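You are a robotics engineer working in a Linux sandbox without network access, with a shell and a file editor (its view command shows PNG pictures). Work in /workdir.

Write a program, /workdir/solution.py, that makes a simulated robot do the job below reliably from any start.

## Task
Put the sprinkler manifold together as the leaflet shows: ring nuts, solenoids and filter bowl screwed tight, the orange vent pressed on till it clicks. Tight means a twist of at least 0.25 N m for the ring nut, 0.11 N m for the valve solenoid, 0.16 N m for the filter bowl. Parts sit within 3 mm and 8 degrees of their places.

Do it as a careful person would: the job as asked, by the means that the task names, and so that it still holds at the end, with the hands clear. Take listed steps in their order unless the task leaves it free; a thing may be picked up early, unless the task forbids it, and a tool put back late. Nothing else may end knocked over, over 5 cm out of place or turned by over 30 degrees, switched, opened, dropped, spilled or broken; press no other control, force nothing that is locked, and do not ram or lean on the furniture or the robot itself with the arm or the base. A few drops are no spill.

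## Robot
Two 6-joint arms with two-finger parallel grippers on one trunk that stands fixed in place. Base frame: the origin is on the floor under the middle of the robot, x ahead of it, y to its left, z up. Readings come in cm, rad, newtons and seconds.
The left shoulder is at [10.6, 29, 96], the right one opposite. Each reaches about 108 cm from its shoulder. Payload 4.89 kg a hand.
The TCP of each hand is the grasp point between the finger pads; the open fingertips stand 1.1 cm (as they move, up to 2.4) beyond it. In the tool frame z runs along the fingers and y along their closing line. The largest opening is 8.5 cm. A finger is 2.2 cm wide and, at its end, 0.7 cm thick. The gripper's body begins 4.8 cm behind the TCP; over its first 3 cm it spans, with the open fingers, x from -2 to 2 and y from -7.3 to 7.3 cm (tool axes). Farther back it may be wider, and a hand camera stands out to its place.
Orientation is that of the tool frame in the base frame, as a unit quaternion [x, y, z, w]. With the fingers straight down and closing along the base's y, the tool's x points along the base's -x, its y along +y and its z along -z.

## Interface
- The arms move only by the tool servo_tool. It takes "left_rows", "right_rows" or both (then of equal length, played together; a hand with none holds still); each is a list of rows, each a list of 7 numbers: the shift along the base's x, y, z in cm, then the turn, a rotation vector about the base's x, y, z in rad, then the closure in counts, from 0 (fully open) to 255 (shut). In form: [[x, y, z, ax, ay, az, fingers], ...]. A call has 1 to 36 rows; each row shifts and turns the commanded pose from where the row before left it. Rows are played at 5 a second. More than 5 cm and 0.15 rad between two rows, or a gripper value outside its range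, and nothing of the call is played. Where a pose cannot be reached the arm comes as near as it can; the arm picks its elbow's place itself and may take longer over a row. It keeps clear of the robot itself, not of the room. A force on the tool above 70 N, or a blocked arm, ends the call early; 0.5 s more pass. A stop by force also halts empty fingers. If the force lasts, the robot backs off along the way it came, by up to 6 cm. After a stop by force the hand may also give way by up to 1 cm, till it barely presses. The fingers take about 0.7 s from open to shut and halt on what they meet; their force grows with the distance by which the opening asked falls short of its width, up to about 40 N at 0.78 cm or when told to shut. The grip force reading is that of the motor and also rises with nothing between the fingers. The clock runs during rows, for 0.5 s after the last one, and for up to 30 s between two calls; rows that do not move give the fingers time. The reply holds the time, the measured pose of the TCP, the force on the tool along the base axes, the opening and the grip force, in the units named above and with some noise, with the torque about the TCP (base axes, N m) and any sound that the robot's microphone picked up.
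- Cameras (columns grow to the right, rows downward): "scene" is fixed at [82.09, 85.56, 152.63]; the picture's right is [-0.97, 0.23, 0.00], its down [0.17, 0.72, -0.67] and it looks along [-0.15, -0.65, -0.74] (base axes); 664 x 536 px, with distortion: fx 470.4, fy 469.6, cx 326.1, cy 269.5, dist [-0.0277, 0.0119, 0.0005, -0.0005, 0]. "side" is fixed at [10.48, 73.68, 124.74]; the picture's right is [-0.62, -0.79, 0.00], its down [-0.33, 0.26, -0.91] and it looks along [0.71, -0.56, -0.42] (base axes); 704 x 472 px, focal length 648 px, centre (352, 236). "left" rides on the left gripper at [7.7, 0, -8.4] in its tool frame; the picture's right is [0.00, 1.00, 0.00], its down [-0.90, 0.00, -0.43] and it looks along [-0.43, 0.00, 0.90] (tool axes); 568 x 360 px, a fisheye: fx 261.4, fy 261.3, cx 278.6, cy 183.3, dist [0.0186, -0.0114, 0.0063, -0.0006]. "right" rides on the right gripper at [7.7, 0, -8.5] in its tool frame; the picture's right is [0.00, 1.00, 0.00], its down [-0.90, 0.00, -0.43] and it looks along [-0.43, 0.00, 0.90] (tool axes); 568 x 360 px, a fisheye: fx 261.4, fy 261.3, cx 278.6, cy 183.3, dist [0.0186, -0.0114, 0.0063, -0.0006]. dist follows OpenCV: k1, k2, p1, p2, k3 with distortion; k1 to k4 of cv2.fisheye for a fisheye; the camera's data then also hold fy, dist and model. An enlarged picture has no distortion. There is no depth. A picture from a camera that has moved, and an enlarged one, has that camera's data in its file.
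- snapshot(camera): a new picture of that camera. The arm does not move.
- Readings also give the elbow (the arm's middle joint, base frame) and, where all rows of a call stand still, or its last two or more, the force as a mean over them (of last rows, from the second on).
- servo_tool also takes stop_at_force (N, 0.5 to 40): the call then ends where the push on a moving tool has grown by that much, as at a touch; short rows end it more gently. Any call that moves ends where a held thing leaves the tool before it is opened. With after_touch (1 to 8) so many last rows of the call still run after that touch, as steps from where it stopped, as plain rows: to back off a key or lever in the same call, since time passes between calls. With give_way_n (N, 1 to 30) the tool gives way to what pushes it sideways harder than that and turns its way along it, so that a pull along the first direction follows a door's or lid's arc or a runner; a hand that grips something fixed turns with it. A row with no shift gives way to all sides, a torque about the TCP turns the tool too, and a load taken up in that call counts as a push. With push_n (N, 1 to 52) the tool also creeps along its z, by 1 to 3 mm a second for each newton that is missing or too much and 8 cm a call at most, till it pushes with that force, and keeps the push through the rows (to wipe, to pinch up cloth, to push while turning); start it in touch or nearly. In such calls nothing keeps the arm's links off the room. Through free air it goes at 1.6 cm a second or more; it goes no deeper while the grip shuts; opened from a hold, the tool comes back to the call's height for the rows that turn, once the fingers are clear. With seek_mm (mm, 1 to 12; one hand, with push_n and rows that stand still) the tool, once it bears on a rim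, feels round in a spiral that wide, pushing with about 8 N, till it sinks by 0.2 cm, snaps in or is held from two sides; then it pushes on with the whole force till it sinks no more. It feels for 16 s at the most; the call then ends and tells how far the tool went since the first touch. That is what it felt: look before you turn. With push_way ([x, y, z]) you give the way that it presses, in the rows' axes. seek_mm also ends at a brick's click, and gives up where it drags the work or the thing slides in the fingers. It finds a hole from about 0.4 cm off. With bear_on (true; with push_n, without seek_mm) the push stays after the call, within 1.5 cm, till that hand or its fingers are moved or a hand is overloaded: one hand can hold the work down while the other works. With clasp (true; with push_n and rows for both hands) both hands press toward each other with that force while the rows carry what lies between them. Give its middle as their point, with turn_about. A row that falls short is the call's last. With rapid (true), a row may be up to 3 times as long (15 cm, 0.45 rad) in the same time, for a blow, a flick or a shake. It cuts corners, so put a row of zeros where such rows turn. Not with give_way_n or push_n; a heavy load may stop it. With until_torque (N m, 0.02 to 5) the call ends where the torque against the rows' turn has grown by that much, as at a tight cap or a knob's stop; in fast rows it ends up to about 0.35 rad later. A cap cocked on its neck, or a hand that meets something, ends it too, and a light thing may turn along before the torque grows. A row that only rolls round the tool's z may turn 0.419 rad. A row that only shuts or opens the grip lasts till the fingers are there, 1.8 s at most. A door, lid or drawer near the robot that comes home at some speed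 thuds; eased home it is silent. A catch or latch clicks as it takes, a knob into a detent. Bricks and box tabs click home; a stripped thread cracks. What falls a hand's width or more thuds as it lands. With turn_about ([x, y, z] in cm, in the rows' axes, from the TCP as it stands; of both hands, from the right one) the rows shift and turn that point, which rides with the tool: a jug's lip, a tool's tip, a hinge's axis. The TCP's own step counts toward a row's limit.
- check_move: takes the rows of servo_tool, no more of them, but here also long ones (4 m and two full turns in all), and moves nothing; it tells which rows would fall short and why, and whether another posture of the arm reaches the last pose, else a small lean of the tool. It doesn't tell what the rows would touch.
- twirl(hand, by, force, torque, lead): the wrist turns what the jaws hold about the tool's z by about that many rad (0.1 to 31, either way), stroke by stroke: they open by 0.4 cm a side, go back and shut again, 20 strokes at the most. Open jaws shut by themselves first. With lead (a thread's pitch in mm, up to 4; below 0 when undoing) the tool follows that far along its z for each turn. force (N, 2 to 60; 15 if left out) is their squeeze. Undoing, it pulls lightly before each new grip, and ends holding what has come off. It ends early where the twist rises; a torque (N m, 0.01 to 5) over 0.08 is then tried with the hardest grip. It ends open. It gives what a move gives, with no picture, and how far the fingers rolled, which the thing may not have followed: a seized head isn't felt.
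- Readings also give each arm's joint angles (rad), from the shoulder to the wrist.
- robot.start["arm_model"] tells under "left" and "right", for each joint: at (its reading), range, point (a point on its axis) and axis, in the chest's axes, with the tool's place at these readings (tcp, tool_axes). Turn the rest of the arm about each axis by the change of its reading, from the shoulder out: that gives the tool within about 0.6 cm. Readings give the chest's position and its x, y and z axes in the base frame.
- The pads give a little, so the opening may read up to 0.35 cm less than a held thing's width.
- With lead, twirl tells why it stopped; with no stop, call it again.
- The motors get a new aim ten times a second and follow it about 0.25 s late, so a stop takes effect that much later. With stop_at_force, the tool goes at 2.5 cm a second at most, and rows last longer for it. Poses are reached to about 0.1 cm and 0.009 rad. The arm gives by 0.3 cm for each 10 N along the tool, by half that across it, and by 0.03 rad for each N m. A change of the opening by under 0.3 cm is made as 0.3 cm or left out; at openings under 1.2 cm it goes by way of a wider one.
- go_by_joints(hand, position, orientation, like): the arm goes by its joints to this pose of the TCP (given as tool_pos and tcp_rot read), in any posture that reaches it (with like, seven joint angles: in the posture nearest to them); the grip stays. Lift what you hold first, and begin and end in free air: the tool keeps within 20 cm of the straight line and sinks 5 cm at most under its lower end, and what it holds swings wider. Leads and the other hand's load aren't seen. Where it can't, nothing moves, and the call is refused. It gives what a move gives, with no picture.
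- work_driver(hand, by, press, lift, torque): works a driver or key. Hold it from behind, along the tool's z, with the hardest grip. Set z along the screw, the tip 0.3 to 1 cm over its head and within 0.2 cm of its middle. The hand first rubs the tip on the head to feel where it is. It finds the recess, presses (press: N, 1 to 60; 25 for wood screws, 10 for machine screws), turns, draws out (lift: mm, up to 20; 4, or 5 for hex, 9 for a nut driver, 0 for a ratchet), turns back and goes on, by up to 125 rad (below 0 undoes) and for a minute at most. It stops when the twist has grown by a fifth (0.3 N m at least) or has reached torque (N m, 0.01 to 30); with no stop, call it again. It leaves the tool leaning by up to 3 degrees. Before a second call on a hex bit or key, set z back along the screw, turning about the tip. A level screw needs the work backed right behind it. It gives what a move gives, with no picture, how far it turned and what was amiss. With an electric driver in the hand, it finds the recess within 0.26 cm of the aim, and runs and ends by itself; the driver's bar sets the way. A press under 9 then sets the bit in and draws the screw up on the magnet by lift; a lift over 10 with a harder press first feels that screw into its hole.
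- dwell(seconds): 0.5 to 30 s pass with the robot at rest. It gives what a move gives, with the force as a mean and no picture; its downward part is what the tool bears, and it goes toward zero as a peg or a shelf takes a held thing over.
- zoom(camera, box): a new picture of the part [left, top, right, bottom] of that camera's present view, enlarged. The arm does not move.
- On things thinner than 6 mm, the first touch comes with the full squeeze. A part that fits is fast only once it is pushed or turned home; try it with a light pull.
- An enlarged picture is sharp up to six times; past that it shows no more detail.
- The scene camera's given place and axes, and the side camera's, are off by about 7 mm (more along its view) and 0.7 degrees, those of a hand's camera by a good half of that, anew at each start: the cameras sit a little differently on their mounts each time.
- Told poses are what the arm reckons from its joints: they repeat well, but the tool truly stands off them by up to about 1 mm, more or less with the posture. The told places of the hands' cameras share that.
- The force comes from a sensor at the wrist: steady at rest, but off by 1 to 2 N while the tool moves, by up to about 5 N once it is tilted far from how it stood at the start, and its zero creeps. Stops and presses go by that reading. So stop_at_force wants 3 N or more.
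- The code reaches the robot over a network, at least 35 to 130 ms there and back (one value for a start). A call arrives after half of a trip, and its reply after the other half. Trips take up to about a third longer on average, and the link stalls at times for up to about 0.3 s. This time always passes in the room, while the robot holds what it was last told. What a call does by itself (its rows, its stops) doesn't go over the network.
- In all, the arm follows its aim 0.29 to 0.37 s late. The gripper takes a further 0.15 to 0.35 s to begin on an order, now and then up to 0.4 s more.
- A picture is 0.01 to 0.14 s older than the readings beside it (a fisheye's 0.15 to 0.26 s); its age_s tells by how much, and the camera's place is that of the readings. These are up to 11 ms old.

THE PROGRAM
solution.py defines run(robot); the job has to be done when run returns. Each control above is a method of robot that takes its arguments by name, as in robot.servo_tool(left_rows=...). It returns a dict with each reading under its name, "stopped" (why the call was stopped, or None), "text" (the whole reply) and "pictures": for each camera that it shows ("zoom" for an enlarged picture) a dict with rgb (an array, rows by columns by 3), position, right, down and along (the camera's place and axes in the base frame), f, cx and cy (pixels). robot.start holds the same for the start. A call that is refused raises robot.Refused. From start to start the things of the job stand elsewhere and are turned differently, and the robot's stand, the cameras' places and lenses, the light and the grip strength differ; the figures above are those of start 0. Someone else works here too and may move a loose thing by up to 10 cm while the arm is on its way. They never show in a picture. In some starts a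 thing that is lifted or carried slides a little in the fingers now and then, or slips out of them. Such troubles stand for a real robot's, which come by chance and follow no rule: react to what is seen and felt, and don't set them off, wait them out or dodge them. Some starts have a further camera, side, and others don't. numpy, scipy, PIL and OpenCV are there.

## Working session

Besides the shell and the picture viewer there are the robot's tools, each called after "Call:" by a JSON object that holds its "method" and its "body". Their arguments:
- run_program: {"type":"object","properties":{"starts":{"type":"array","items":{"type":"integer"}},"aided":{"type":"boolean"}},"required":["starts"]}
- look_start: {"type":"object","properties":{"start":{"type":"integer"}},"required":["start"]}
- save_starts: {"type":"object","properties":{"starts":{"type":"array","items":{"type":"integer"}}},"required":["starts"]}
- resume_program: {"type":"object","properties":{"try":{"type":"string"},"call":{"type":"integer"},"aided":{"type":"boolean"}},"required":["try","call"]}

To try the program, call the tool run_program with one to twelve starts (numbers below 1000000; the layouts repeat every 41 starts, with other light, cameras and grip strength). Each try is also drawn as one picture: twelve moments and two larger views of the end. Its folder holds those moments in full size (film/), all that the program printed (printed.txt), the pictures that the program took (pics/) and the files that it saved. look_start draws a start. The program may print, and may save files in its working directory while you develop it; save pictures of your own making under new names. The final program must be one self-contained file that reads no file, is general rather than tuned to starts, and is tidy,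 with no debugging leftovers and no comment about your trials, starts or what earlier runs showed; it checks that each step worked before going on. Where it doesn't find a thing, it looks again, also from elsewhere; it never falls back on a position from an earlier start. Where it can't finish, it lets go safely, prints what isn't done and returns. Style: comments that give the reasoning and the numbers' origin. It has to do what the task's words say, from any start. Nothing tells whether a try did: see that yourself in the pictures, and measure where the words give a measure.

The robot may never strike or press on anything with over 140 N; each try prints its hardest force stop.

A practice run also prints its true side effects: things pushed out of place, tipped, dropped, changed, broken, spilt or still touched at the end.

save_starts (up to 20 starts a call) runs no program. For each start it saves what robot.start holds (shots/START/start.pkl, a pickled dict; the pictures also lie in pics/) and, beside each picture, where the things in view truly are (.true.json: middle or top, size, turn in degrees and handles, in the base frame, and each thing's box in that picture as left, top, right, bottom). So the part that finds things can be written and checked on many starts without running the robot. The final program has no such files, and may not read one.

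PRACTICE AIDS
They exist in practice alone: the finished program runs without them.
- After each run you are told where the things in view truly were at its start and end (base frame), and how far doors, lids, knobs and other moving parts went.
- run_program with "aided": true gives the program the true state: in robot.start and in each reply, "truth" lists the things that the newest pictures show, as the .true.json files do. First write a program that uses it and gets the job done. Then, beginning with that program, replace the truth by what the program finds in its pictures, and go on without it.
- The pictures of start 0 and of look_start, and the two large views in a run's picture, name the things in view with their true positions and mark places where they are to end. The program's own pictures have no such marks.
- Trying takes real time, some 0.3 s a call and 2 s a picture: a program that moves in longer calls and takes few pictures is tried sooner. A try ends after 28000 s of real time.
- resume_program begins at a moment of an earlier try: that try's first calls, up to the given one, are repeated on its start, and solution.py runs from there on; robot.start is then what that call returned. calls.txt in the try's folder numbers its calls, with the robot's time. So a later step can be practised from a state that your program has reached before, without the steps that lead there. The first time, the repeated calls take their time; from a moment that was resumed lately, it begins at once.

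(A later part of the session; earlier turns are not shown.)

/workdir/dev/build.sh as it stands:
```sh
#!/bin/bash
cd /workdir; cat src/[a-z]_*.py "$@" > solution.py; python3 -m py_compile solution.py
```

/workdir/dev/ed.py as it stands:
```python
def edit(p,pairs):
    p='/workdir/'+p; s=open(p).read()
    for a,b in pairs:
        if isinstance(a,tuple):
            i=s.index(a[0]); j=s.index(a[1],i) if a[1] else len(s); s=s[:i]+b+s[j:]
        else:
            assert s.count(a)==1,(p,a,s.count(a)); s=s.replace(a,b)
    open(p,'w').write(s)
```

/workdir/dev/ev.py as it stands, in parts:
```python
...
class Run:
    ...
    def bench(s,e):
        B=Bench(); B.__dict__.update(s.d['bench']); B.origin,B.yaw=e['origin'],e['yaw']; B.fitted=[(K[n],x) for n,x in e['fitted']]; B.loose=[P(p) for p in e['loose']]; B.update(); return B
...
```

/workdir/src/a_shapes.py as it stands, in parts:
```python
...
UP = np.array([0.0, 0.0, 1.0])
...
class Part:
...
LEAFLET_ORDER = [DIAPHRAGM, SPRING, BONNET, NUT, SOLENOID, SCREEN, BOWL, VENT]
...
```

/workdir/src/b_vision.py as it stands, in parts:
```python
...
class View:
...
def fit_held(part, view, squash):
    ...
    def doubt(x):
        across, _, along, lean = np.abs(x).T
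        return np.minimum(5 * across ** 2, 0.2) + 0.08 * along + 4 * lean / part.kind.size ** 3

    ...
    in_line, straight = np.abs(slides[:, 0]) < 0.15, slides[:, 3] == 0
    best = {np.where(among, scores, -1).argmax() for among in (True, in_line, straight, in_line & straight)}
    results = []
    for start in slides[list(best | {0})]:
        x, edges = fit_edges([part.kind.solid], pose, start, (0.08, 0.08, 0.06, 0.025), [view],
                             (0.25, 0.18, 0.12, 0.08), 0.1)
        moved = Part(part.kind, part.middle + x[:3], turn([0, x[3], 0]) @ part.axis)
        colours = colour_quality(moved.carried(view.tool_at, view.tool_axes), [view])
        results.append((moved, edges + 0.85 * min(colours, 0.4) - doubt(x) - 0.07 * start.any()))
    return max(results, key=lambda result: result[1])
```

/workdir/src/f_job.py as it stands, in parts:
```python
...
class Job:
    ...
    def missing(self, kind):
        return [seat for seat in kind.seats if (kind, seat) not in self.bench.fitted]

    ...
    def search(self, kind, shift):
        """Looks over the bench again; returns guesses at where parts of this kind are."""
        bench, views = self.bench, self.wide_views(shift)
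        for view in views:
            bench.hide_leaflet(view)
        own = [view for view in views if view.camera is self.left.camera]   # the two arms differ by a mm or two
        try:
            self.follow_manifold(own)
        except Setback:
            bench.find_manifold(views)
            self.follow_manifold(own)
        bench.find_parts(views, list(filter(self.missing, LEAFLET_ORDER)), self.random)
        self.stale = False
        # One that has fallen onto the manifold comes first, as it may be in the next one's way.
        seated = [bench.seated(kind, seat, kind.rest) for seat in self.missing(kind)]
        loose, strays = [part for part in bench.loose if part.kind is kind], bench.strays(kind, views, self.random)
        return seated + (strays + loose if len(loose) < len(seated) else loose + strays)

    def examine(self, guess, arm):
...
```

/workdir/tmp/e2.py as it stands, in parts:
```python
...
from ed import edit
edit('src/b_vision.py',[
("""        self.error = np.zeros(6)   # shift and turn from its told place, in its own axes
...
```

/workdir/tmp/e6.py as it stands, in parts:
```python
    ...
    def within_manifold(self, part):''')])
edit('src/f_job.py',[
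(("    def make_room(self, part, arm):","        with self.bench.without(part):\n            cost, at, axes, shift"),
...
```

```bash
cd /workdir; cat src/d_arm.py; cat dev/t_held.py; cat dev/h_log.py
```

```text
# ---------------------------------------------------------------- the arms

FINGERS_DOWN = np.diag([-1.0, 1.0, -1.0])   # with the camera on the robot's side
JOINTS = [0, 1, 3, 4, 5, 6]                 # the third of the seven readings is no joint
APPROACH = 4.0   # the last stretch to a grasp, and the first away from it, runs along the fingers
SPARE = 1.1      # how much wider than the part the fingers are on that stretch


def hand_axes(yaw, pitch):
    """Fingers down, turned by `yaw`; a pitch below 0 swings them away from the camera's side."""
    return spin(yaw) @ FINGERS_DOWN @ turn(np.multiply.outer(pitch, [0, 1.0, 0]))


class Arm:
    """One arm with its gripper and camera. The right one is the left one's mirror image."""

    def __init__(self, robot, side, bench):
        self.robot, self.side, self.bench = robot, side, bench
        self.reply = robot.start
        self.camera = Camera(robot.start["pictures"][side], self.reading("tool_pos"), self.axes)
        self.closure = 0
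        self.load, self.width = None, 0.0   # the held part, in the tool frame, and its width at the pads
        self.firm_gap = 0.0                 # the opening that was read when it was gripped
        self.clicked = False
        self.aim = self.at, self.axes

        model = robot.start["arm_model"][side]
        points, axes, self.limits = (np.array(model[key])[JOINTS] for key in ("point", "axis", "range"))
        chest = np.array(robot.start["chest axes"])
        self.base = robot.start["chest position"] + points[0] @ chest
        self.own_axes = chest.T * [1, np.sign(points[0, 1]), 1]
        self.upper, self.fore = np.linalg.norm(np.cross(np.diff(points[1:4], axis=0), axes[1]), axis=1)
        self.offset = abs((points[5] - points[0]) @ axes[1])
        self.link = abs((points[5] - points[4]) @ axes[4])
        self.hand = abs((model["tcp"] - points[4]) @ axes[5])

    def reading(self, name):
        return np.array(self.reply[f"{self.side}_{name}"], float)

    @property
    def at(self):
        return self.reading("tool_pos") + self.axes @ self.camera.tool_error

    @property
    def axes(self):
        return Rotation.from_quat(self.reading("tcp_rot")).as_matrix()

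    @property
    def gap(self):
        return float(self.reading("finger_gap"))

    @property
    def joints(self):
        return self.reading("joint angles")[JOINTS]

    # ---- kinematics, in the posture with the elbow up

    def solve(self, at, axes):
        """Joint angles for poses of the TCP; NaN where one is out of reach or near a joint's end."""
        x, z = axes[..., 0] @ self.own_axes, axes[..., 2] @ self.own_axes
        wrist = (at - self.base) @ self.own_axes - self.hand * z
        with np.errstate(invalid="ignore"):
            heading = (np.arctan2(wrist[..., 1], wrist[..., 0])
                       + np.arcsin(self.offset / np.hypot(wrist[..., 0], wrist[..., 1]).clip(self.offset)))
            out, across = np.moveaxis(spin(heading), -1, 0)[:2]
            link = unit(np.cross(z, across))
            end = wrist - self.link * link
            ahead, high = dot(end, out), end[..., 2]
            elbow = np.arccos((ahead ** 2 + high ** 2 - self.upper ** 2 - self.fore ** 2)
                              / (2 * self.upper * self.fore))
            shoulder = np.arctan2(ahead, high) - np.arctan2(self.fore * np.sin(elbow),
                                                            self.upper + self.fore * np.cos(elbow))
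            joints = np.stack([-heading, shoulder, elbow, shoulder + elbow + np.arctan2(link[..., 2], dot(link, out)),
                               np.pi / 2 + np.arcsin(dot(z, across)),
                               np.arctan2(dot(np.cross(link, x), z), -dot(link, x))], -1)
        good = ((joints > self.limits[:, 0] + 0.07) & (joints < self.limits[:, 1] - 0.07)).all(-1)
        good &= np.abs(dot(z, across)) < 0.88   # beyond, two wrist axes line up and whip round
        return np.where(good[..., None], joints, np.nan)

    def forward(self, joints):
        """The TCP's place and axes, and the middles of the bulky wrist joints."""
        out, across = np.moveaxis(spin(-joints[..., 0]), -1, 0)[:2]
        shoulder, elbow, pitch, swing, roll = np.moveaxis(joints[..., None], -2, 0)[1:]
        slope = shoulder + elbow
        end = (self.upper * (np.sin(shoulder) * out + np.cos(shoulder) * UP)
               + self.fore * (np.sin(slope) * out + np.cos(slope) * UP))
        link = np.cos(slope - pitch) * out - np.sin(slope - pitch) * UP
        z = np.sin(swing) * np.cross(across, link) - np.cos(swing) * across
        x = np.sin(roll) * np.cross(z, link) - np.cos(roll) * link
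        wrist = end - self.offset * across + self.link * link
        points = np.stack([wrist + self.hand * z, end, wrist - self.link * link, wrist], -2)
        points = points @ self.own_axes.T + self.base
        x, z = x @ self.own_axes.T, z @ self.own_axes.T
        return points[..., 0, :], np.stack([x, np.cross(z, x), z], -1), points[..., 1:, :]

    def wrist_room(self, joints):
        """How far balls of 7 cm round the wrist joints are above the bench and its things."""
        shell = np.r_[[-7 * UP], 5 * circle(6) - 5 * UP]
        points = self.forward(joints)[2][..., None, :] + shell
        return self.bench.headroom(points, self.bench.wide).min(-1)

    def strain(self, at, axes):
        """A cost for poses: more toward full stretch and the roll's ends, endless in impossible ones."""
        joints = self.solve(at, axes) if len(at) else np.zeros((0, 6))
        good = ~np.isnan(joints[:, 0])
        if good.any():
            good[good] = self.wrist_room(joints[good]) > 0
        return np.where(good, 2 * np.maximum(0, 0.45 - joints[:, 2]) + 0.03 * joints[:, 5] ** 2, np.inf)

    # ---- moving

    def call(self, control, **arguments):
        try:
            self.reply = getattr(self.robot, control)(**arguments)
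        except self.robot.Refused as refusal:
            raise Setback(f"the robot refused: {refusal}") from refusal
        self.aim = self.at, self.axes
        self.clicked |= "heard: snap" in self.reply["text"]
        self.bench.disturbed |= "heard: thud" in self.reply["text"]
        return self.reply["stopped"]

    def play(self, places, axes, still=0, **options):
        """Goes through these poses; returns why it was stopped, if it was."""
        places, axes = np.r_[[self.aim[0]], places], np.r_[[self.aim[1]], axes]
        shifts = np.diff(places - axes @ self.camera.tool_error, axis=0)
        rows = np.r_[np.c_[shifts, turn_between(axes[:-1], axes[1:])], np.zeros((still, 6))]
        rows = [row + [self.closure] for row in rows.tolist()]
        for first in range(0, len(rows), 36):   # the most that one call takes
            stopped = self.call("servo_tool", **{f"{self.side}_rows": rows[first:first + 36]}, **options)
            if stopped:
                return stopped
        # Rows add to the commanded pose, round which the arm settles within about 1 mm. Going
        # on from the readings alone would add that scatter to the next move.
        miss, twist = self.at - places[-1], turn_between(axes[-1], self.axes)
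        if np.linalg.norm(miss) < 0.25 and np.linalg.norm(twist) < 0.02:
            self.aim = places[-1] + 0.3 * miss, turn(0.3 * twist) @ axes[-1]
        return None

    def glide(self, at, axes=None, step=3.0, still=0, **options):
        """Moves the TCP along a straight line."""
        start, start_axes = self.aim
        twist = np.zeros(3) if axes is None else turn_between(start_axes, axes)
        count = int(max(np.linalg.norm(at - start) / step, np.linalg.norm(twist) / 0.12)) + 1
        shares = np.arange(1, count + 1)[:, None] / count
        return self.play(start + shares * (at - start), turn(shares * twist) @ start_axes, still, **options)

    def swing(self, start, goal, step):
        """Poses along a straight way in joint angles, at most `step` and 0.135 rad apart (0.15 is the limit)."""
        for count in itertools.count(max(1, int(np.abs(goal - start).max() / 0.15))):
            joints = np.linspace(start, goal, count + 1)
            at, axes, _ = self.forward(joints)
            if (np.linalg.norm(np.diff(at, axis=0), axis=1).max() < step
                    and np.linalg.norm(turn_between(axes[:-1], axes[1:]), axis=1).max() < min(0.135, step / 15)):
                return joints, at, axes

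    def raised(self, at, axes, height):
        """A place at least this high over `at`, drawn toward the shoulder as far as reach demands."""
        inward = unit((self.base - at) * [1, 1, 0])
        places = np.r_[at[:2], max(at[2], height)] + np.arange(0, 30, 0.5)[:, None] * inward
        joints = self.solve(places, np.broadcast_to(axes, (len(places), 3, 3)))
        first = np.argmax(~np.isnan(joints[:, 0]))
        return places[first], joints[first]

    def route(self, at, axes, step):
        """Poses from over the hand's to over this one, as low as is safe, and the room to spare at each."""
        outline, lowest, keep_above = np.vstack(hand_points(round(self.gap, 1))), 0, self.bench.wide + 1.5
        if self.load:
            # Even if the part slides down in the fingers, it has to clear all that could be knocked over.
            outline = np.r_[outline, self.load.skin[::9]]
            keep_above[self.bench.wide > self.bench.level + self.bench.HOLDER + 0.3] += SLIDE - 1.5
        elif np.linalg.norm((at - self.at)[:2]) > 6:
            # Parts may have been moved unseen, so the empty hand passes over the tallest of them anywhere.
            lowest = self.bench.level + self.bench.BOARD + BOWL.height + 0.5
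        for height in np.arange(min(self.at[2], at[2]), 118, 1.5):
            (leave, start), (arrive, goal) = self.raised(*self.aim, height), self.raised(at, axes, height)
            if np.isnan(start[0]):
                start = self.joints
            if np.isnan(goal[0]):
                continue
            joints, places, turns = self.swing(start, goal, step)
            # The model is a few mm off the readings; both ends are bent onto the poses that are meant.
            shares = np.linspace(0, 1, len(places))[:, None]
            places = places + (1 - shares) * (leave - places[0]) + shares * (arrive - places[-1])
            turns = turn((1 - shares) * turn_between(turns[0], self.aim[1])) @ turns
            swept = carried(outline, places, turns)
            room = np.minimum(self.bench.headroom(swept, keep_above), self.wrist_room(joints))
            if room.min() > 0 and swept[..., 2].min() > lowest:
                return places, turns, room
        raise Setback("no free way for the arm")

    def travel(self, at, axes, still=0):
        """Goes up, across and down to a pose.

        A part is carried slowly and hugs what lies below: if it falls, it neither flies nor rolls far.
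        """
        step = 1.3 if self.load else 4.3   # cm a row; 5 is the limit
        places, turns, room = self.route(at, axes, step)
        if self.load:
            needs, count = places[:, 2] - room, np.arange(len(places))
            needs[[0, -1]] = np.maximum(needs[[0, -1]], [self.aim[0][2], at[2]])
            low = np.c_[places[:, :2], (needs - step * np.abs(count - count[:, None])).max(1)]
            if not np.isnan(self.solve(low, turns)).any():
                places = low
        if np.linalg.norm(places[0] - self.aim[0]) > 0.3:
            self.expect_free(self.glide(places[0], step=min(step, 3)))
        there = np.linalg.norm(places[-1] - at) < 0.01
        self.expect_free(self.play(places[1:], turns[1:], still * there))
        if not there:
            stopped = self.glide(at, axes, 0.6, still, stop_at_force=10)
            if stopped:
                self.glide(places[-1], step=1.3)
            self.expect_free(stopped)

    def expect_free(self, stopped):
        """Checks after a move that nothing was in its way and that the load is still held."""
        if self.load and (self.gap < 0.7 * self.firm_gap or "left the tool" in str(stopped)):
            self.load = None
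            raise Setback("the part slipped out of the fingers")
        if stopped:
            raise Setback(f"the {self.side} arm was stopped: {stopped}")

    def grip(self, gap):
        """Sets the opening; 0 squeezes with full force."""
        closure = int(np.clip(255 * (1 - gap / WIDEST), 0, 255))
        if closure != self.closure or abs(self.gap - gap) > 0.3:
            self.closure = closure
            self.glide(self.aim[0], still=1)

    def squeeze(self):
        self.grip(0)
        self.firm_gap = self.gap
        if not 0.8 * self.width - 0.15 < self.gap < self.width + 0.4:   # rubber gives by a sixth
            self.let_go()
            raise Setback("the fingers did not close on what they were meant to")

    def let_go(self, spare=SPARE):
        """Opens a little, and draws back along the fingers."""
        self.grip(self.width + spare)
        self.load = None
        self.glide(self.aim[0] - APPROACH * self.axes[:, 2], step=0.8)

    def lower(self, distance):
        """Goes down till the held part touches. At 0.6 cm a second the late stop adds some 6 N."""
        self.glide(self.aim[0] - distance * UP, step=0.12, stop_at_force=4)
        self.expect_free(None)

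    def twist(self, readings=1):
        """The mean torque about the vertical, at rest; one reading is up to 0.03 N m off."""
        values = [self.reading("moment")[2]]
        while len(values) < readings:
            self.call("dwell", seconds=0.5)
            values.append(self.reading("moment")[2])
        return np.mean(values)

    def park(self):
        """Waits high up before its own shoulder, out of the other arm's way and sight."""
        place = self.base + self.own_axes @ [46, 2, 12]
        if np.linalg.norm(self.at - place) > 2:
            self.travel(place, FINGERS_DOWN)

    # ---- looking

    def zoom(self, box):
        picture = self.robot.zoom(camera=self.side, box=[int(round(edge)) for edge in box])["pictures"]["zoom"]
        return View(picture, self.camera)

    def look(self, point, radius):
        """An enlarged picture of a ball round `point`. The lens maps angles evenly to pixels."""
        camera = self.camera
        local = ((point - self.at) @ self.axes - camera.at) @ camera.axes
        centre = unit(local[:2]) * angle_between(local, UP) * camera.focal + camera.centre
        half = min(camera.focal * np.arctan(radius / np.linalg.norm(local)), 160)
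        centre = centre.clip(half, camera.size - half)
        return self.zoom(np.r_[centre - half, centre + half]).hide_hand(self.gap)

    def measure_load(self):
        """Sees how the part lies in the fingers, in which it may slide; returns the picture."""
        view = self.look(self.load.carried(self.at, self.axes).middle, self.load.kind.size + 1.5)
        part, match = fit_held(self.load, view, min(1, self.gap / self.width))
        if match > 0.3:   # 0.5 to 0.9 where it fits
            self.load = part
        return view

    def viewpoints(self, point, distance, yaws, pitches, aside=0.0, above=0.2):
        """Poses that show `point` so many rad off the picture's middle, and their cost."""
        axes = hand_axes(yaws, pitches)
        sight = self.camera.axes @ unit([np.tan(aside), -np.tan(above), 1])
        at = point - dot(axes, (self.camera.at + np.multiply.outer(distance, sight))[..., None, :])
        room = self.bench.headroom(carried(np.vstack(hand_points(WIDEST)), at, axes), self.bench.wide)
        return at, axes, self.strain(at, axes) + np.where(room > 1.5, 0, np.inf)

    def visit(self, at, axes, point, radius):
        # A picture is up to 0.26 s old and the arm 0.37 s late, hence the rows that stand still.
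        self.travel(at, axes, still=3)
        return self.look(point, radius)

    def heading(self, point):
        return np.arctan2(point[..., 1] - self.base[1], point[..., 0] - self.base[0])

    def look_closely(self, point, radius, turned=0.0):
        """Three pictures, about 35 degrees apart, from a hand turned by about `turned`."""
        self.grip(WIDEST)
        turns, pitches = np.array(list(itertools.product(np.arange(-2.4, 2.5, 0.4), (0, -0.2, -0.4, -0.6, -0.8)))).T
        for distance in (22, 27, 33):
            sets = [self.viewpoints(point, distance, self.heading(point) + turns, pitches, *offsets)
                    for offsets in ((-0.3, 0.0), (0.3, 0.0), (0.0, 0.42))]
            costs = sum(cost for _, _, cost in sets) + np.abs(turns - turned) - 2 * pitches
            best = costs.argmin()
            if np.isfinite(costs[best]):
                return [self.visit(at[best], axes[best], point, radius) for at, axes, _ in sets]
        raise Setback("no place to look from")

    def look_round(self, point, radius):
        """Up to six pictures with the hand turned and tilted in ways as different as reach allows."""
        turns, pitches, distances = np.array(list(itertools.product(
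            np.arange(-2.1, 2.2, 0.35), (0.3, 0, -0.3, -0.6, -0.8), (24, 30)))).T
        at, axes, costs = self.viewpoints(point, distances, self.heading(point) + turns, pitches)
        at, axes, turns = (values[np.isfinite(costs)] for values in (at, axes, turns))
        chosen = [np.abs(turns).argmin()]
        while len(chosen) < min(6, len(at)):
            apart = [np.linalg.norm(axes - axes[i], axis=1) @ [1, 1, 2.5] for i in chosen]
            chosen.append(np.min(apart, 0).argmax())
        return [self.visit(at[i], axes[i], point, radius) for i in sorted(chosen, key=lambda i: turns[i])]

    def survey(self, shift=0.0):
        """Wide pictures of this arm's half of the bench, from 40 cm above it."""
        self.grip(WIDEST)
        places = {"left": [(84, 62), (72, 48), (82, 34), (72, 18)], "right": [(80, -26), (70, -12), (72, 4)]}
        views = []
        for x, y in places[self.side]:
            at = self.raised(np.array([x - abs(shift), y + shift, 0]), FINGERS_DOWN, self.bench.level + 31)[0]
            self.travel(at, FINGERS_DOWN, still=3)
            views.append(self.zoom([self.camera.centre[0] - 160, 0, self.camera.centre[0] + 160, 320]))
        if self.camera.wood is None:
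            self.camera.align_to_pads(views)
            self.camera.wood = self.bench.commonest_tone(views)
        return [view.hide_hand(WIDEST) for view in views]
from ev import *
import sys,re
def one(d):
    run,start=map(int,re.findall(r'(\d+)_start(\d+)',d)[0]); out=[]
    try: R=Run(run,start)
    except Exception as x: return out
    for e in R.of('load'):
        b=P(e['before']); old=P(e['r']); t=true_of(e,b.carried(e['at'],e['axes']))
        if t is None: continue
        v=R.views(e)[0]; r,m=fit_held(b,v,min(1,e['views'][0]['gap']/e['width']))
        f=lambda p:(np.array(t['centre'])-p.carried(e['at'],e['axes']).middle)@e['axes']
        pw=r.carried(e['at'],e['axes'])
        out.append(dict(run=run,start=start,kind=b.kind.name,n=e['views'][0]['n'],slide=f(b),old=f(old),new=f(r),m=m,c=colour_quality(pw,[v]),c0=colour_quality(b.carried(e['at'],e['axes']),[v]),turn=np.degrees(angle_between(r.axis,b.axis)),d=r.middle-b.middle))
    return out
if __name__=='__main__':
    ds=[d for d in sorted(glob.glob('/workdir/runs/0*_start*')) if int(os.path.basename(d)[:3]) in map(int,sys.argv[1:]) and os.path.exists(d+'/log.pkl')]
    rows=sum(Pool(2).map(one,ds,1),[]); pickle.dump(rows,open('/workdir/tmp/held.pkl','wb'))
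    print(len(rows))
    for r in rows:
        if max(np.linalg.norm(r[k]) for k in ('slide','new'))>0.45 or r['m']<0.66: print(r['run'],r['start'],r['kind'],r['n'],'slide',r['slide'].round(2),'old',r['old'].round(2),'new',r['new'].round(2),f"m{r['m']:.2f} c{r['c']:.2f} c0 {r['c0']:.2f} turn {r['turn']:.0f}")


# ======== development harness: logs only
import sys,pickle,time,traceback,copy
np.set_printoptions(precision=2,suppress=True,linewidth=250)
class H: truth=[]; calls=0; zooms=0; t=0; events=[]; last={}; job=None; log=None
SHORT={'diaphragm':'valve diaphragm','spring':'bonnet spring','bonnet':'valve bonnet','solenoid':'valve solenoid'}
def say(*a): print(f'{H.t:6.0f} c{H.calls}',*a,file=H.log)
def terr(p):
    T=[t for t in H.truth if t['name']==SHORT.get(p.kind.name,p.kind.name)]
    if not T: return None
    t=min(T,key=lambda t:np.linalg.norm(p.middle-t['centre'])); return (p.middle-t['centre']).round(2),t.get('tilt')
def tilt(p): return round(float(np.degrees(angle_between(p.axis,UP))))
def pk(p): return p and (p.kind.name,np.array(p.middle),np.array(p.axis))
def vk(v): return dict(n=v.n,f=v.focal,cx=v.centre[0]+.5,cy=v.centre[1]+.5,position=v.told_at,along=v.told_axes[:,2],right=v.told_axes[:,0],gap=v.gap,side=v.side)
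def state():
    B=H.job.bench; return dict(origin=B.origin,yaw=B.yaw,fitted=[(k.name,s) for k,s in B.fitted],loose=[pk(p) for p in B.loose],truth=H.truth,call=H.calls)
class Proxy:
    def __init__(s,r): s.r=r; s.start=r.start; s.Refused=r.Refused
    def __getattr__(s,name):
        def f(**k):
            H.calls+=1; r=getattr(s.r,name)(**k); H.t=r.get('time',H.t)
            if name=='zoom': H.zooms+=1; H.truth=r.get('truth',[])
            else:
                side='left' if 'left_rows' in k or k.get('hand')=='left' else 'right'
                notes=[l for l in r['text'].split('\n') if any(w in l for w in('heard','rolled','went since','strokes'))]
                if r['stopped'] or notes or 'push_n' in k:
                    say('  ~',name[:5],{a:b for a,b in k.items() if 'rows' not in a and a not in('hand','push_way')},str(r['stopped']).split('hand): ')[-1][:60],notes,np.array(r[side+'_tool_pos']),'F',np.array(r[side+'_ft_force']),'Mz',r[side+'_moment'][2],'gap',r[side+'_finger_gap'])
            return r
        return f
def wrap(owner,name):
    def deco(f):
        old=owner[name] if isinstance(owner,dict) else getattr(owner,name); new=lambda *a,**k:f(old,*a,**k)
        owner.__setitem__(name,new) if isinstance(owner,dict) else setattr(owner,name,new)
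    return deco
@wrap(Arm,'zoom')
def _(old,s,box): v=old(s,box); v.n=H.zooms-1; v.side=s.side; v.gap=s.gap; H.last.setdefault('views',[]).append(v); H.last['views']=H.last['views'][-8:]; return v
@wrap(globals(),'best_pose')
def _(old,*a,**k): r=old(*a,**k); H.last['pose']=r; return r
@wrap(globals(),'fit_part')
def _(old,*a,**k): r=old(*a,**k); H.last.setdefault('fits',[]).append(r); H.last['fits']=H.last['fits'][-6:]; return r
@wrap(Bench,'fit_manifold')
def _(old,s,views,covers=()):
    st=state(); r=old(s,views,covers); M=[t for t in H.truth if 'manifold' in t['name']]
    say(f'  man q{r[2]:.2f} d',r[0]-s.origin,f'{np.degrees(r[1]-s.yaw):.2f}',M and (np.array(M[0]['centre'])-r[0]),f'pic{views[0].n}')
    H.events.append(dict(e='man',views=[vk(v) for v in views],covers=[(c.outline,c.at,c.axes[:,2]) for c in covers],r=r,**st)); return r
@wrap(globals(),'fit_held')
def _(old,*a,**k): r=old(*a,**k); H.last['held']=r; return r
@wrap(Arm,'twist')
def _(old,s,readings=1): r=old(s,readings); H.last.setdefault('tw',[]).append(f'{r:.2f}'+'*'*(readings>1)); return r
@wrap(Job,'calibrate')
def _(old,s,arm): r=old(s,arm); say('cal',arm.side,r,arm.camera.error*[10,10,10,1e3,1e3,1e3],arm.camera.tool_error*10); return r
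@wrap(Bench,'find_parts')
def _(old,s,views,*a,**k):
    st=state(); old(s,views,*a,**k); say('parts',*[f'{p.kind.name.split()[-1][:3]}({p.middle[0]:.0f},{p.middle[1]:.0f})' for p in s.loose])
    H.events.append(dict(e='parts',views=[vk(v) for v in views],**st))
@wrap(Job,'examine')
def _(old,s,guess,arm):
    st=state(); r=old(s,guess,arm); p,e,c=H.last['pose']; views=H.last['views'][-3:]
    seat=min((p.middle-s.bench.seated(p.kind,x,p.kind.home).middle for x in p.kind.seats),key=np.linalg.norm)
    say('examine',guess.kind.name,arm.side,'OK' if r else 'NONE',p.middle,f'tilt {tilt(p)} e{e:.2f} c{c:.2f} err',terr(p),f'seat {seat}' if np.linalg.norm(seat)<4 else '',f'pic{views[0].n}')
    H.events.append(dict(e='examine',views=[vk(v) for v in views],guess=pk(guess),r=(pk(p),e,c),after=state(),**st)); return r
@wrap(Job,'pick_up')
def _(old,s,part,g):
    say('pick',g.arm.side,'SEAT' if g.for_seat else 'ROUGH' if g.rough else 'stage',f'hand tilt {np.degrees(angle_between(g.axes[:,2],-UP)):.0f} held',g.held.middle,f'lean {np.degrees(np.arctan2(g.held.axis[0],-g.held.axis[2])):.0f} w{g.width}'); return old(s,part,g)
@wrap(Job,'confirm')
def _(old,s,arm,part):
    H.last['fits']=[]
    try: return old(s,arm,part)
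    finally:
        p,e=H.last['fits'][-1]; v=H.last['views'][-1]; say(f'  pre e{e:.2f} c{colour_quality(p,[v]):.2f} d',p.middle-part.middle,'err',terr(part),f'gap {arm.gap} pic{v.n}')
        H.events.append(dict(e='pre',views=[vk(v)],guess=pk(part),**state()))
@wrap(Arm,'measure_load')
def _(old,arm):
    before=arm.load; st=state(); v=old(arm); p=arm.load.carried(arm.at,arm.axes); e=H.last['held'][1]; t=terr(p)
    say(f'  load e{e:.2f}{" KEPT"*bool(e<=.3)} d',arm.load.middle-before.middle,f'turned {np.degrees(angle_between(arm.load.axis,before.axis)):.1f} tilt {tilt(p)} err(tool)',t and (t[0]@arm.axes,t[1]),f'gap {arm.gap} pic{v.n}')
    H.events.append(dict(e='load',views=[vk(v)],before=pk(before),r=pk(arm.load),at=arm.at,axes=arm.axes,width=arm.width,**{**st,'truth':H.truth})); return v
@wrap(Job,'screw')
def _(old,s,*a,**k):
    H.last['tw']=[]; say('screw',k)
    try: return old(s,*a,**k)
    finally: say('  twists',*H.last['tw'])
@wrap(Arm,'lower')
def _(old,s,d):
    old(s,d); p=s.load and s.load.carried(s.at,s.axes); p and say('  lowered',p.middle,f'low {p.skin[:,2].min()-s.bench.level:.2f} rest {p.kind.rest} tilt {tilt(p)}')
for n in ('press','set_down','search','draw_nearer','make_room','recheck'):
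    wrap(Job,n)(lambda old,*a,n=n:(say(n),old(*a))[1])
@wrap(Job,'fit_one_more')
def _(old,s):
    kind=next(filter(s.missing,LEAFLET_ORDER)); H.events.append(dict(e='fit',kind=kind.name,**state())); say('=====',kind.name); r=old(s); dump(); return r
@wrap(Setback,'__init__')
def _(old,s,*a):
    say('!!!!! SETBACK',*a); old(s,*a); H.sb=getattr(H,'sb',0)+1
    if H.job.setbacks>=7 or H.sb>45: raise RuntimeError('harness: too many setbacks')
@wrap(Job,'__init__')
def _(old,s,r): H.job=s; old(s,r)
def dump():
    B=H.job.bench; pickle.dump(dict(events=H.events,cams={a.side:(a.camera.error,a.camera.wood) for a in H.job.arms},camdict={a.side:a.camera.__dict__ for a in H.job.arms},bench={k:getattr(B,k) for k in('level','fixed','boards','bare','open','leaflet')}),open('log.pkl','wb'))
plain_run=run
def run(robot):
    H.log=open('log.txt','w',buffering=1); out=sys.stdout; sys.stdout=H.log
    try: plain_run(Proxy(robot))
    except Exception: traceback.print_exc(file=H.log); print('CRASH',file=out)
    dump(); import resource,os; say('end; cpu',round(time.process_time()),'MB',resource.getrusage(0).ru_maxrss//1024,os.environ.get('OMP_NUM_THREADS'),cv2.getNumThreads(),'fitted',len(H.job.bench.fitted)); print('fitted',len(H.job.bench.fitted),file=out)
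```

```bash
cd /workdir; cat src/e_grasp.py; awk 'length>120{print FILENAME": "FNR}' src/*.py; ls runs | tail -8; df -h /workdir | tail -1
```

```text
# ---------------------------------------------------------------- choosing grasps

SCANT = 0.6   # the opening to spare in a tight place; with this the fingers fit into a valve's cup
TURNS = np.radians(np.arange(0, 360, 15))


@dataclass
class Grasp:
    arm: Arm
    at: np.ndarray
    axes: np.ndarray
    width: float
    held: Part       # in the tool frame
    for_seat: bool   # or else the part is to be set down in a better way first
    rough: bool = False   # a pinch in a tight place, in which the part may turn


def held_part(kind, height, width, depth, aside=0.0, lean=0.0):
    """A part in the tool frame, gripped at this height of its own, `depth` behind the fingertips."""
    axis = np.array([np.sin(lean), 0, -np.cos(lean)])
    return Part(kind, [aside, 0, fingertip(width) - depth] + (kind.height / 2 - height) * axis, axis)


@functools.cache
def ways_to_hold(kind):
    """(cost, width, part in the tool frame) for each grip in which only the pads meet the part."""
    ways = []
    for depth, aside in itertools.product((1.2, 0.8, 0.45), (0, -0.55, 0.55)):
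        cost = 0.6 * (1.2 - depth) + 0.4 * abs(aside)
        for (rank, (height, width)), lean in itertools.product(enumerate(kind.holds), TURNS):
            held = held_part(kind, height, width, depth, aside, lean)
            x, y, z = held.skin[::3].T
            if not ((np.abs(x) < 1.25) & (np.abs(y) > width / 2 + 0.15) & (z < fingertip(width) + 0.15)).any():
                ways.append((cost + 0.3 * rank, width, held))
        # By its ends it cannot be stood up, but it can be got out of a corner.
        for sign in (-1, 1):
            ways.append((cost, kind.height, Part(kind, np.array([aside, 0, fingertip(kind.height) - depth]),
                                                 np.array([0.0, sign, 0]))))
    return ways


@functools.cache
def ways_to_pinch(kind):
    """Likewise for pinches across any direction, which only serve to get a part out into the open."""
    ways, skews = [], np.radians(np.arange(-66, 67, 22))
    axes = [turn([0, lean, 0]) @ [0, np.sin(skew), np.cos(skew)] for lean in TURNS[::2] for skew in skews]
    for axis in axes + [np.array([0.0, sign, 0]) for sign in (-1, 1)]:
        x, y, z = Part(kind, np.zeros(3), axis).skin.T
        for depth, aside in itertools.product((0.6, 0.2, z.min() + 0.8), (0, -0.8, 0.8)):
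            pinched, inner = (y[(np.abs(x + aside * (1 + rim)) < 1.25) & (z < depth - rim)] for rim in (0, 0.35))
            # What is widest at the pads' very rims would be squeezed out.
            if len(inner) and np.ptp(inner) > np.ptp(pinched) - 0.15:
                width = np.ceil(np.ptp(pinched) * 5) / 5
                middle = np.array([aside, -(pinched.min() + pinched.max()) / 2, fingertip(width) - depth])
                cost = 1 - max(depth, 0) + 2 * abs(axis[1]) * np.hypot(axis[0], axis[2]) + abs(aside)
                ways.append((cost, width, Part(kind, middle, axis)))
    return ways


def hand_poses(held, goal):
    """Poses of the hand that bring a held part to `goal`, one for each turn about its axis."""
    axes = frame(goal.axis, UP + [1e-3, 0, 0]) @ spin(TURNS) @ frame(held.axis, np.cross([1e-3, 1, 0], held.axis)).T
    return goal.middle - axes @ held.middle, axes


def hindrance(arm, at, axes, width, spare=SPARE, shelter=None):
    """A cost for gripping or letting go in these poses, from reach and from the room for the hand.

    `shelter` is a held part that goes into a cup: what is within its radius can follow it there.
    """
    bench, costs = arm.bench, np.full(len(at), np.inf)
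    good = np.flatnonzero(axes[:, 2, 2] < -0.2)   # flatter than that, the wrist would meet the bench
    back = at - APPROACH * axes[..., 2]
    costs[good] = 0.3 * (1 + axes[good, 2, 2])
    for place in (at, back, at + 3 * UP):
        costs[good] += arm.strain(place[good], axes[good]) / 3
        good = np.flatnonzero(np.isfinite(costs))
    gap = min(round(width + spare, 1), WIDEST)
    points = [own + (fingertip(width) - fingertip(gap)) * np.float32(UP) for own in hand_points(gap)]
    if shelter:
        off_axis = np.linalg.norm(np.cross(points[0] - shelter.middle, shelter.axis), axis=1)
        points[0] = points[0][off_axis > shelter.kind.radius + 0.1]
    for some in np.array_split(good, len(good) // 400 + 1):
        tips, rest = (carried(own, np.float32(at[some]), np.float32(axes[some])) for own in points)
        way = np.float32(back[some] - at[some])[:, None]
        room = np.min([bench.headroom(tips + share * way, bench.near) for share in (0, 0.4, 1)]
                      + [bench.headroom(rest + share * way, bench.roomy) - 0.4 for share in (0, 1)], 0)
        costs[some] += (np.where(room > 0.06, 2.5 * (0.35 - room).clip(0), np.inf)
                        + 0.6 * (0.1 - bench.headroom(tips, bench.roomy)).clip(0, 1)
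                        + 0.2 * (0.8 - bench.headroom(rest, bench.wide)).clip(0, 2))
    return costs


def seat_poses(arm, held, width, seat):
    """Poses that hold a part home on its seat, and their cost."""
    at, axes = hand_poses(held, arm.bench.seated(held.kind, seat, held.kind.home))
    above = at + (held.kind.rim + 2 - held.kind.home) * UP
    return at, axes, hindrance(arm, at, axes, width, SCANT, held) + arm.strain(above, axes)


def settling(kind, tilt):
    """A cost for letting a part go with its axis this far from upright."""
    tipping = np.arctan2(kind.outline[1][0], kind.height / 2)
    if tilt < 0.75 * tipping:
        return 0 if tilt < 0.1 else 1.5 + tilt
    lies_still = kind.height > 2 * kind.radius and abs(tilt - np.pi / 2) < 0.15
    return 4 if lies_still else 5 + tilt + 8 * max(0, tilt - 1.7)   # past its side, it may fall on its head


def setting_down(arm, held, width, spots, costs, urgency, limit=np.inf):
    """The cheapest pose, below `limit`, in which to set a held part down on one of these spots.

    Where the grip does not let it be stood up, it is laid down with its top toward the arm, so
    that the next grip can come from that end; `urgency` weighs against that. Returns the cost
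    and the pose.
    """
    lean, best = np.arctan2(held.axis[0], -held.axis[2]), (limit, None, None)
    pitches = np.r_[lean + np.radians([0, -90, 90]), np.radians(np.arange(-75, 76, 15))]
    tilts = angle_between(hand_axes(0 * pitches, pitches) @ held.axis, UP)
    for own, pitch in sorted((urgency * settling(held.kind, tilt), pitch) for tilt, pitch in zip(tilts, pitches)):
        if own + costs.min(initial=np.inf) >= best[0]:
            break
        axes = hand_axes(TURNS, pitch + 0 * TURNS) if own else hand_poses(held, Part(held.kind, UP, UP))[1]
        # Where the fingertips would touch first, the part has to drop the rest of the way.
        hang = (held.skin @ axes[0, 2]).min()
        drop = max(0, hang + 0.15 - (hand_points(width)[0] @ axes[0, 2]).min())
        at = (spots[:, None] + (drop - hang) * UP - axes @ held.middle * [1, 1, 0]).reshape(-1, 3)
        axes = np.tile(axes, (len(spots), 1, 1))
        total = own + 3 * bool(drop) + 3 * drop + hindrance(arm, at, axes, width) + np.repeat(costs, len(TURNS))
        total += bool(own) * 0.6 * (1 + dot(axes @ held.axis, unit((at - arm.base) * [1, 1, 0])))
        if total.min() < best[0]:
            best = total.min(), at[total.argmin()], axes[total.argmin()]
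    return best


def dragging(arm, part, shake):
    """The best way to slide a part toward the open with the shut fingertips on it: cost, pose and shift."""
    bench, skin, shifts = arm.bench, part.skin[::5], 2.5 * circle(24)

    def cramped(heights, share=1.0):
        points = skin + share * shifts[:, None]
        return (heights[bench.cell(points)] - points[..., 2]).clip(0, 1).mean(1)

    falls = (skin[:, 2].min() - bench.heights[bench.cell(part.middle + shifts)]).clip(0)
    own = (20 * cramped(bench.heights, 0.5) + 10 * cramped(bench.heights) + 3 * cramped(bench.wide) + 0.5 * falls
           + 0.3 * (6 - bench.open[bench.cell(part.middle + shifts)]).clip(0) + shake(len(shifts)))
    yaws, pitches, spots = np.array(list(itertools.product(TURNS, (0, -0.3, 0.3, -0.6, 0.6), range(7)))).T
    axes, aside = hand_axes(yaws, pitches), np.r_[[np.zeros(3)], 0.6 * circle(6)][spots.astype(int)]
    corner = axes[..., 2] * fingertip(0) - axes[..., 0] * 1.1 * np.sign(pitches)[:, None]   # their lowest edge
    at = skin[skin[:, 2] > skin[:, 2].max() - 0.15].mean(0) + aside - corner
    start = 2 * np.abs(pitches) + np.linalg.norm(aside, axis=1) + hindrance(arm, at, axes, 0, 0) + shake(len(at))
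    at, axes, start = (values[start.argsort()[:100]] for values in (at, axes, start))
    costs = np.array([cost + start + hindrance(arm, at + shift, axes, 0, 0) for cost, shift in zip(own, shifts)])
    way, pose = np.unravel_index(costs.argmin(), costs.shape)
    return costs.min(), at[pose], axes[pose], shifts[way]


def grasps(arm, part, ways, shake, spare=SPARE):
    """For each way to hold a part that works, the cheapest pose: (cost, way, at, axes), cheapest first."""
    found = []
    for axis in [part.axis, -part.axis][:1 + part.kind.either_way_up]:
        for width in {way[1] for way in ways}:
            alike = [way for way in ways if way[1] == width]
            at, axes = map(np.array, zip(*[hand_poses(way[2], Part(part.kind, part.middle, axis)) for way in alike]))
            costs = hindrance(arm, at.reshape(-1, 3), axes.reshape(-1, 3, 3), width, spare).reshape(len(alike), -1)
            costs += shake(costs.shape)
            found += [(way[0] + cost.min(), way, places[cost.argmin()], turns[cost.argmin()])
                      for way, cost, places, turns in zip(alike, costs, at, axes) if np.isfinite(cost.min())]
    return sorted(found, key=lambda entry: entry[0])
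032_start171
032_start212
033_start164
033_start166
033_start169
033_start174
033_start180
033_start185
/dev/vda        252G   12G   70G  15% /
```

```bash
cd /workdir; cp -r src src_bak_2310; python3 - <<'E'
import sys; sys.path.insert(0,'dev')
from ed import edit
edit('src/b_vision.py',[("0.85 * min(colours, 0.4) - doubt(x)","0.85 * np.clip(colours, -0.1, 0.4) - doubt(x)")])
E
awk 'length>120{print FILENAME": "FNR}' src/*.py; cd dev; time OMP_NUM_THREADS=1 python3 t_held.py 32 33 2>&1 | tail -30
```

```text
564
32 123 filter bowl 181 slide [ 0.86 -0.17  0.74] old [-0.15 -0.18  0.27] new [-0.15 -0.18  0.27] m0.81 c0.74 c0 0.49 turn 6
32 123 filter bowl 198 slide [-0.11  0.19  2.1 ] old [-0.1   0.2   2.09] new [-0.12  0.16  0.08] m0.76 c0.75 c0 0.12 turn 0
32 123 filter bowl 200 slide [-0.16  0.1   2.05] old [-0.37  0.09  0.52] new [-0.19  0.08  0.06] m0.80 c0.78 c0 0.24 turn 0
32 123 filter bowl 202 slide [-0.29  0.09  0.52] old [-0.3   0.09  0.52] new [-0.3   0.09  0.52] m1.08 c0.63 c0 0.63 turn 0
32 123 filter bowl 204 slide [-0.34  0.13  0.48] old [-0.33  0.11  0.48] new [-0.33  0.11  0.48] m1.12 c0.63 c0 0.63 turn 1
32 148 spring 54 slide [ 0.31 -0.16 -0.36] old [ 0.31 -0.17 -0.36] new [ 0.31 -0.17 -0.36] m1.21 c0.60 c0 0.62 turn 0
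32 150 solenoid 144 slide [ 0.02 -0.27  1.66] old [ 0.05 -0.29  1.27] new [ 0.01 -0.29 -0.1 ] m0.64 c0.57 c0 -0.14 turn 0
32 150 solenoid 146 slide [ 0.05 -0.2   1.26] old [ 0.06 -0.22  1.27] new [ 0.06 -0.22  1.27] m0.74 c-0.03 c0 -0.03 turn 0
33 166 spring 158 slide [0.02 0.07 0.13] old [ 0.01  0.06 -0.43] new [ 0.01  0.06 -0.43] m0.65 c-0.45 c0 -0.25 turn 0
33 166 spring 159 slide [ 0.06  0.04 -0.32] old [ 0.06  0.04 -0.32] new [ 0.03  0.04 -0.32] m0.60 c-0.45 c0 -0.33 turn 0
33 166 solenoid 337 slide [-1.03 -0.01  1.16] old [-0.99 -0.07  0.7 ] new [-0.99 -0.01  1.17] m0.36 c-0.19 c0 -0.22 turn 1
33 166 solenoid 338 slide [-0.52 -0.02  1.22] old [-0.5   0.02  0.75] new [-0.5   0.02  0.75] m0.54 c-0.06 c0 -0.19 turn 0
33 166 filter bowl 463 slide [ 0.97 -0.08  0.88] old [ 0.12 -0.06 -0.07] new [ 0.12 -0.06 -0.07] m0.58 c0.75 c0 -0.04 turn 1
33 166 filter bowl 472 slide [0.04 0.01 0.52] old [0.02 0.01 0.03] new [0.02 0.01 0.03] m0.91 c0.68 c0 0.58 turn 0
33 169 spring 110 slide [-0.03  0.09 -0.09] old [-0.01  0.12 -0.08] new [-0.01  0.12 -0.08] m0.55 c-0.09 c0 0.01 turn 0
33 174 ring nut 193 slide [ 0.12 -0.43 -0.83] old [ 0.14 -0.41 -0.03] new [ 0.11 -0.42 -0.03] m0.60 c0.30 c0 -0.17 turn 6
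33 174 ring nut 198 slide [-0.52  0.02  1.27] old [-0.53  0.04  1.26] new [-0.52  0.04  1.26] m0.49 c0.31 c0 0.32 turn 0
33 174 ring nut 199 slide [-0.58 -0.03  1.24] old [-0.6  -0.02  1.23] new [-0.6  -0.02  1.22] m0.65 c0.33 c0 0.36 turn 0
33 174 ring nut 201 slide [-0.5  -0.03  1.22] old [-0.52 -0.04  1.2 ] new [-0.52 -0.05  1.2 ] m0.62 c0.27 c0 0.22 turn 1
33 174 ring nut 225 slide [-0.08  0.01  0.71] old [-0.13  0.01  0.7 ] new [-0.13  0.    0.69] m0.89 c0.41 c0 0.40 turn 1
33 174 ring nut 226 slide [-0.06  0.01  0.71] old [-0.07  0.01  0.71] new [-0.07  0.01  0.7 ] m0.83 c0.42 c0 0.41 turn 0
33 174 ring nut 228 slide [-0.06  0.07  0.77] old [-0.06  0.07  0.78] new [-0.06  0.06  0.76] m0.87 c0.41 c0 0.40 turn 0
33 174 ring nut 230 slide [-0.03 -0.05  0.74] old [-0.03 -0.06  0.75] new [-0.03 -0.05  0.74] m0.96 c0.42 c0 0.40 turn 1
33 174 ring nut 232 slide [-0.04  0.02  0.73] old [-0.06  0.04  0.73] new [-0.06  0.04  0.72] m0.87 c0.36 c0 0.37 turn 1
33 185 spring 127 slide [ 0.06 -0.15  0.05] old [ 0.03 -0.15  0.04] new [ 0.03 -0.15  0.04] m0.65 c0.04 c0 0.01 turn 0
33 185 spring 132 slide [ 0.03 -0.04 -0.05] old [ 0.02 -0.04 -0.45] new [-0.02 -0.05 -0.07] m0.45 c-0.20 c0 -0.19 turn 0
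33 185 spring 133 slide [-0.01 -0.07 -0.49] old [-0.01 -0.07 -0.49] new [ 0.01 -0.07 -0.48] m0.33 c-0.33 c0 -0.33 turn 0
33 185 solenoid 265 slide [-0.41 -0.1   0.01] old [-0.3  -0.09  0.24] new [-0.3  -0.09  0.24] m0.53 c-0.30 c0 -0.37 turn 0
real	1m59.915s
user	3m40.674s
sys	0m4.310s
```

```bash
cd /workdir; for d in runs/032_* runs/033_start180; do echo $d; grep -h " parts " $d/log.txt | cut -c1-260 | head -8; done | head -60; cat dev/h_resume.py
```

```text
runs/032_start123
    85 c44 parts bon(83,52) dia(80,39) ven(94,-8) bow(91,-16) dia(95,42) spr(97,47) nut(76,-21) nut(76,-11) scr(87,57) spr(78,60) sol(87,-11) sol(85,-0)
   210 c103 parts bon(83,52) bon(70,54) dia(85,42) ven(94,-8) bow(91,-16) nut(76,-11) spr(97,47) nut(76,-21) scr(87,57) spr(78,60) sol(87,-11) sol(85,-0)
  1383 c639 parts ven(93,-8) bow(88,8)
  1689 c761 parts ven(105,-10)
runs/032_start126
    76 c41 parts bon(91,61) dia(94,45) bon(77,60) dia(86,40) nut(71,-16) ven(92,-3) scr(75,43) nut(82,-12) spr(92,39) spr(72,46) bow(95,-17) sol(69,13) sol(89,-27)
   160 c74 parts bon(91,61) dia(94,45) dia(86,40) nut(71,-16) bon(77,60) scr(75,43) ven(92,-3) spr(92,39) nut(82,-12) bow(95,-17) spr(72,46) sol(69,13) sol(89,-27)
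runs/032_start143
    80 c41 parts bon(80,53) bon(87,48) dia(74,35) ven(99,-13) dia(91,42) nut(73,1) spr(72,42) nut(80,-8) scr(90,60) bow(91,-16) spr(97,38) sol(87,0) sol(72,-10)
runs/032_start148
    79 c41 parts bon(73,54) dia(82,41) bon(94,58) dia(94,38) bow(91,-15) spr(91,45) spr(79,61) nut(84,-4) ven(91,1) nut(76,-21) scr(71,48) sol(88,-10) sol(73,-13)
runs/032_start149
    85 c42 parts dia(74,49) bow(98,-8) bon(71,60) bon(84,70) nut(71,-12) nut(73,6) spr(81,55) dia(93,45) spr(97,54) scr(76,71) ven(97,12) sol(86,8) sol(89,-7)
   660 c309 parts bow(98,-8) nut(76,1) scr(76,71) ven(97,12) sol(86,8) sol(89,-7)
  1487 c657 parts bow(78,40) ven(97,12)
runs/032_start150
    83 c41 parts bon(86,60) bon(75,60) dia(81,41) spr(98,45) nut(74,-21) ven(101,-12) dia(92,39) nut(71,-6) scr(82,54) spr(80,62) bow(95,-15) sol(87,-18) sol(88,-8)
   264 c129 parts bon(75,60) spr(98,45) nut(71,-6) nut(74,-21) bow(94,-15) scr(82,54) ven(101,-12) spr(80,61) sol(87,-18) bon(86,60) sol(88,-8)
  1029 c475 parts ven(101,-12) bow(94,-15) scr(82,54) sol(88,-8) sol(76,31)
  1120 c521 parts ven(101,-12) bow(94,-15) scr(82,54) sol(90,13) sol(76,31)
runs/032_start171
    76 c41 parts bon(73,66) bon(82,54) dia(74,40) ven(99,-3) bow(97,-12) dia(96,42) scr(90,65) spr(97,50) spr(80,49) nut(75,-10) nut(88,-7) sol(81,-19) sol(85,-17)
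   661 c334 parts ven(99,-3) bow(97,-12) nut(88,1) scr(90,65) sol(81,-19) sol(85,-17)
runs/032_start212
    82 c41 parts dia(74,40) bon(73,66) bow(96,-12) ven(99,-3) bon(82,54) dia(96,42) spr(97,49) nut(74,-10) spr(80,49) scr(90,65) nut(88,-7) sol(80,-19) sol(85,-17)
runs/033_start180
    77 c41 parts ven(93,0) dia(71,38) bon(78,50) bon(90,59) nut(70,-15) bow(100,-17) dia(92,37) nut(77,-1) spr(98,45) scr(72,44) sol(87,-24) spr(69,53) sol(83,-11)
   285 c133 parts ven(93,0) bon(78,50) nut(70,-15) bon(90,59) bow(101,-17) nut(77,-1) scr(72,43) sol(87,-24) sol(83,-11)
   459 c223 parts ven(93,0) bon(78,50) bon(90,59) nut(77,-1) scr(72,44) nut(70,-15) bow(100,-17) sol(87,-24) sol(83,-11) spr(69,53)
   759 c372 parts ven(93,0) nut(70,-15) bow(101,-17) scr(72,43) sol(87,-24) nut(72,9) sol(83,-11)
  1098 c517 parts ven(94,-1) bow(100,-17) scr(72,44) sol(87,-24) sol(83,-11) sol(94,3)
  1157 c539 parts ven(94,-1) scr(72,44) bow(100,-17) sol(87,-24) sol(83,-11) nut(93,4)
  1224 c569 parts ven(94,-1) bow(100,-17) scr(72,43) sol(87,-24) sol(83,-11) sol(94,3)
  1282 c591 parts ven(94,-1) bow(100,-17) scr(72,44) sol(87,-24) sol(83,-11) sol(94,3)

# ======== development harness: goes on from a logged state (tmp/resume.txt: folder, call, number of parts to fit)
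def plain_run(robot):
    folder,call,count=open('/workdir/tmp/resume.txt').read().split(); d=pickle.load(open(f'/workdir/runs/{folder}/log.pkl','rb')); K={k.name:k for k in LEAFLET_ORDER}
    e=[e.get('after',e) for e in d['events'] if e.get('after',e)['call']<=int(call)][-1]
    st=pickle.load(open('/workdir/shots/0/start.pkl','rb')); robot.start={**st,**robot.dwell(seconds=.5),'pictures':st['pictures']}
    job=Job(robot); B=job.bench; B.__dict__.update(d['bench']); B.origin,B.yaw=e['origin'],e['yaw']; B.fitted=[(K[n],x) for n,x in e['fitted']]
    B.loose=[Part(K[p[0]],p[1],p[2]) for p in e['loose']]; B.update(); job.clarity=.55
    for a in job.arms: a.camera.__dict__.update(d['camdict'][a.side]); a.aim=a.at,a.axes; a.closure=255 if a.gap<.2 else int(max(0,255*(1-a.gap/WIDEST)))
    todo=[k for k in LEAFLET_ORDER for _ in job.missing(k)]
    all(job.fit_one_more() for k in todo[:int(count)]); job.finish()
```

```bash
cd /workdir; python3 - <<'E'
import sys; sys.path.insert(0,'dev')
from ed import edit
edit('src/f_job.py',[("""        return seated + (strays + loose if len(loose) < len(seated) else loose + strays)
""","""        # From afar grey and black pass for each other, so one too many of another kind may be this part.
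        surplus = [Part(kind, part.middle, UP) for other in LEAFLET_ORDER if other is not kind
                   for part in [part for part in bench.loose if part.kind is other][len(self.missing(other)):]]
        return seated + (surplus + strays + loose if len(loose) < len(seated) else loose + strays)
""")])
E
grep -n "c51[0-9]\|c50[0-9]" runs/033_start180/log.txt | cut -c1-200; sed -n 495,520p runs/033_start180/calls.txt | cut -c1-120; echo "033_start180 494 1" > tmp/resume.txt
```

```text
161:  1072 c500 DROP ring nut from [88.85 10.71 87.33] to [81.6 16.7 80.1] tilt 0 local [ 0.07 -2.23  6.01]
162:  1072 c500 !!!!! SETBACK harness drop
164:  1072 c500 search
165:  1098 c517   man q0.49 d [-0.01  0.07 -0.03] -0.12 [0.1  0.09 3.45] pic176
166:  1098 c517 parts ven(94,-1) bow(100,-17) scr(72,44) sol(87,-24) sol(83,-11) sol(94,3)
495 1064.2 s servo_tool
496 1064.3 s zoom
497 1069.8 s servo_tool
498 1071.3 s servo_tool
499 1072.4 s servo_tool
500 1072.4 s snapshot
501 1076.1 s servo_tool
502 1078.8 s servo_tool
503 1078.8 s zoom
504 1081.1 s servo_tool
505 1081.2 s zoom
506 1083.3 s servo_tool
507 1083.3 s zoom
508 1086.8 s servo_tool
509 1088.3 s servo_tool
510 1091.2 s servo_tool
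511 1091.2 s zoom
512 1093.7 s servo_tool
513 1093.7 s zoom
514 1096.0 s servo_tool
515 1096.1 s zoom
516 1098.4 s servo_tool
517 1098.4 s zoom
518 1122.8 s servo_tool
519 1122.8 s zoom
520 1124.9 s servo_tool
```

```bash
cd /workdir; echo "033_start180 500 1" > tmp/resume.txt; dev/build.sh dev/h_log.py dev/h_resume.py
```

```text
(no output)
```

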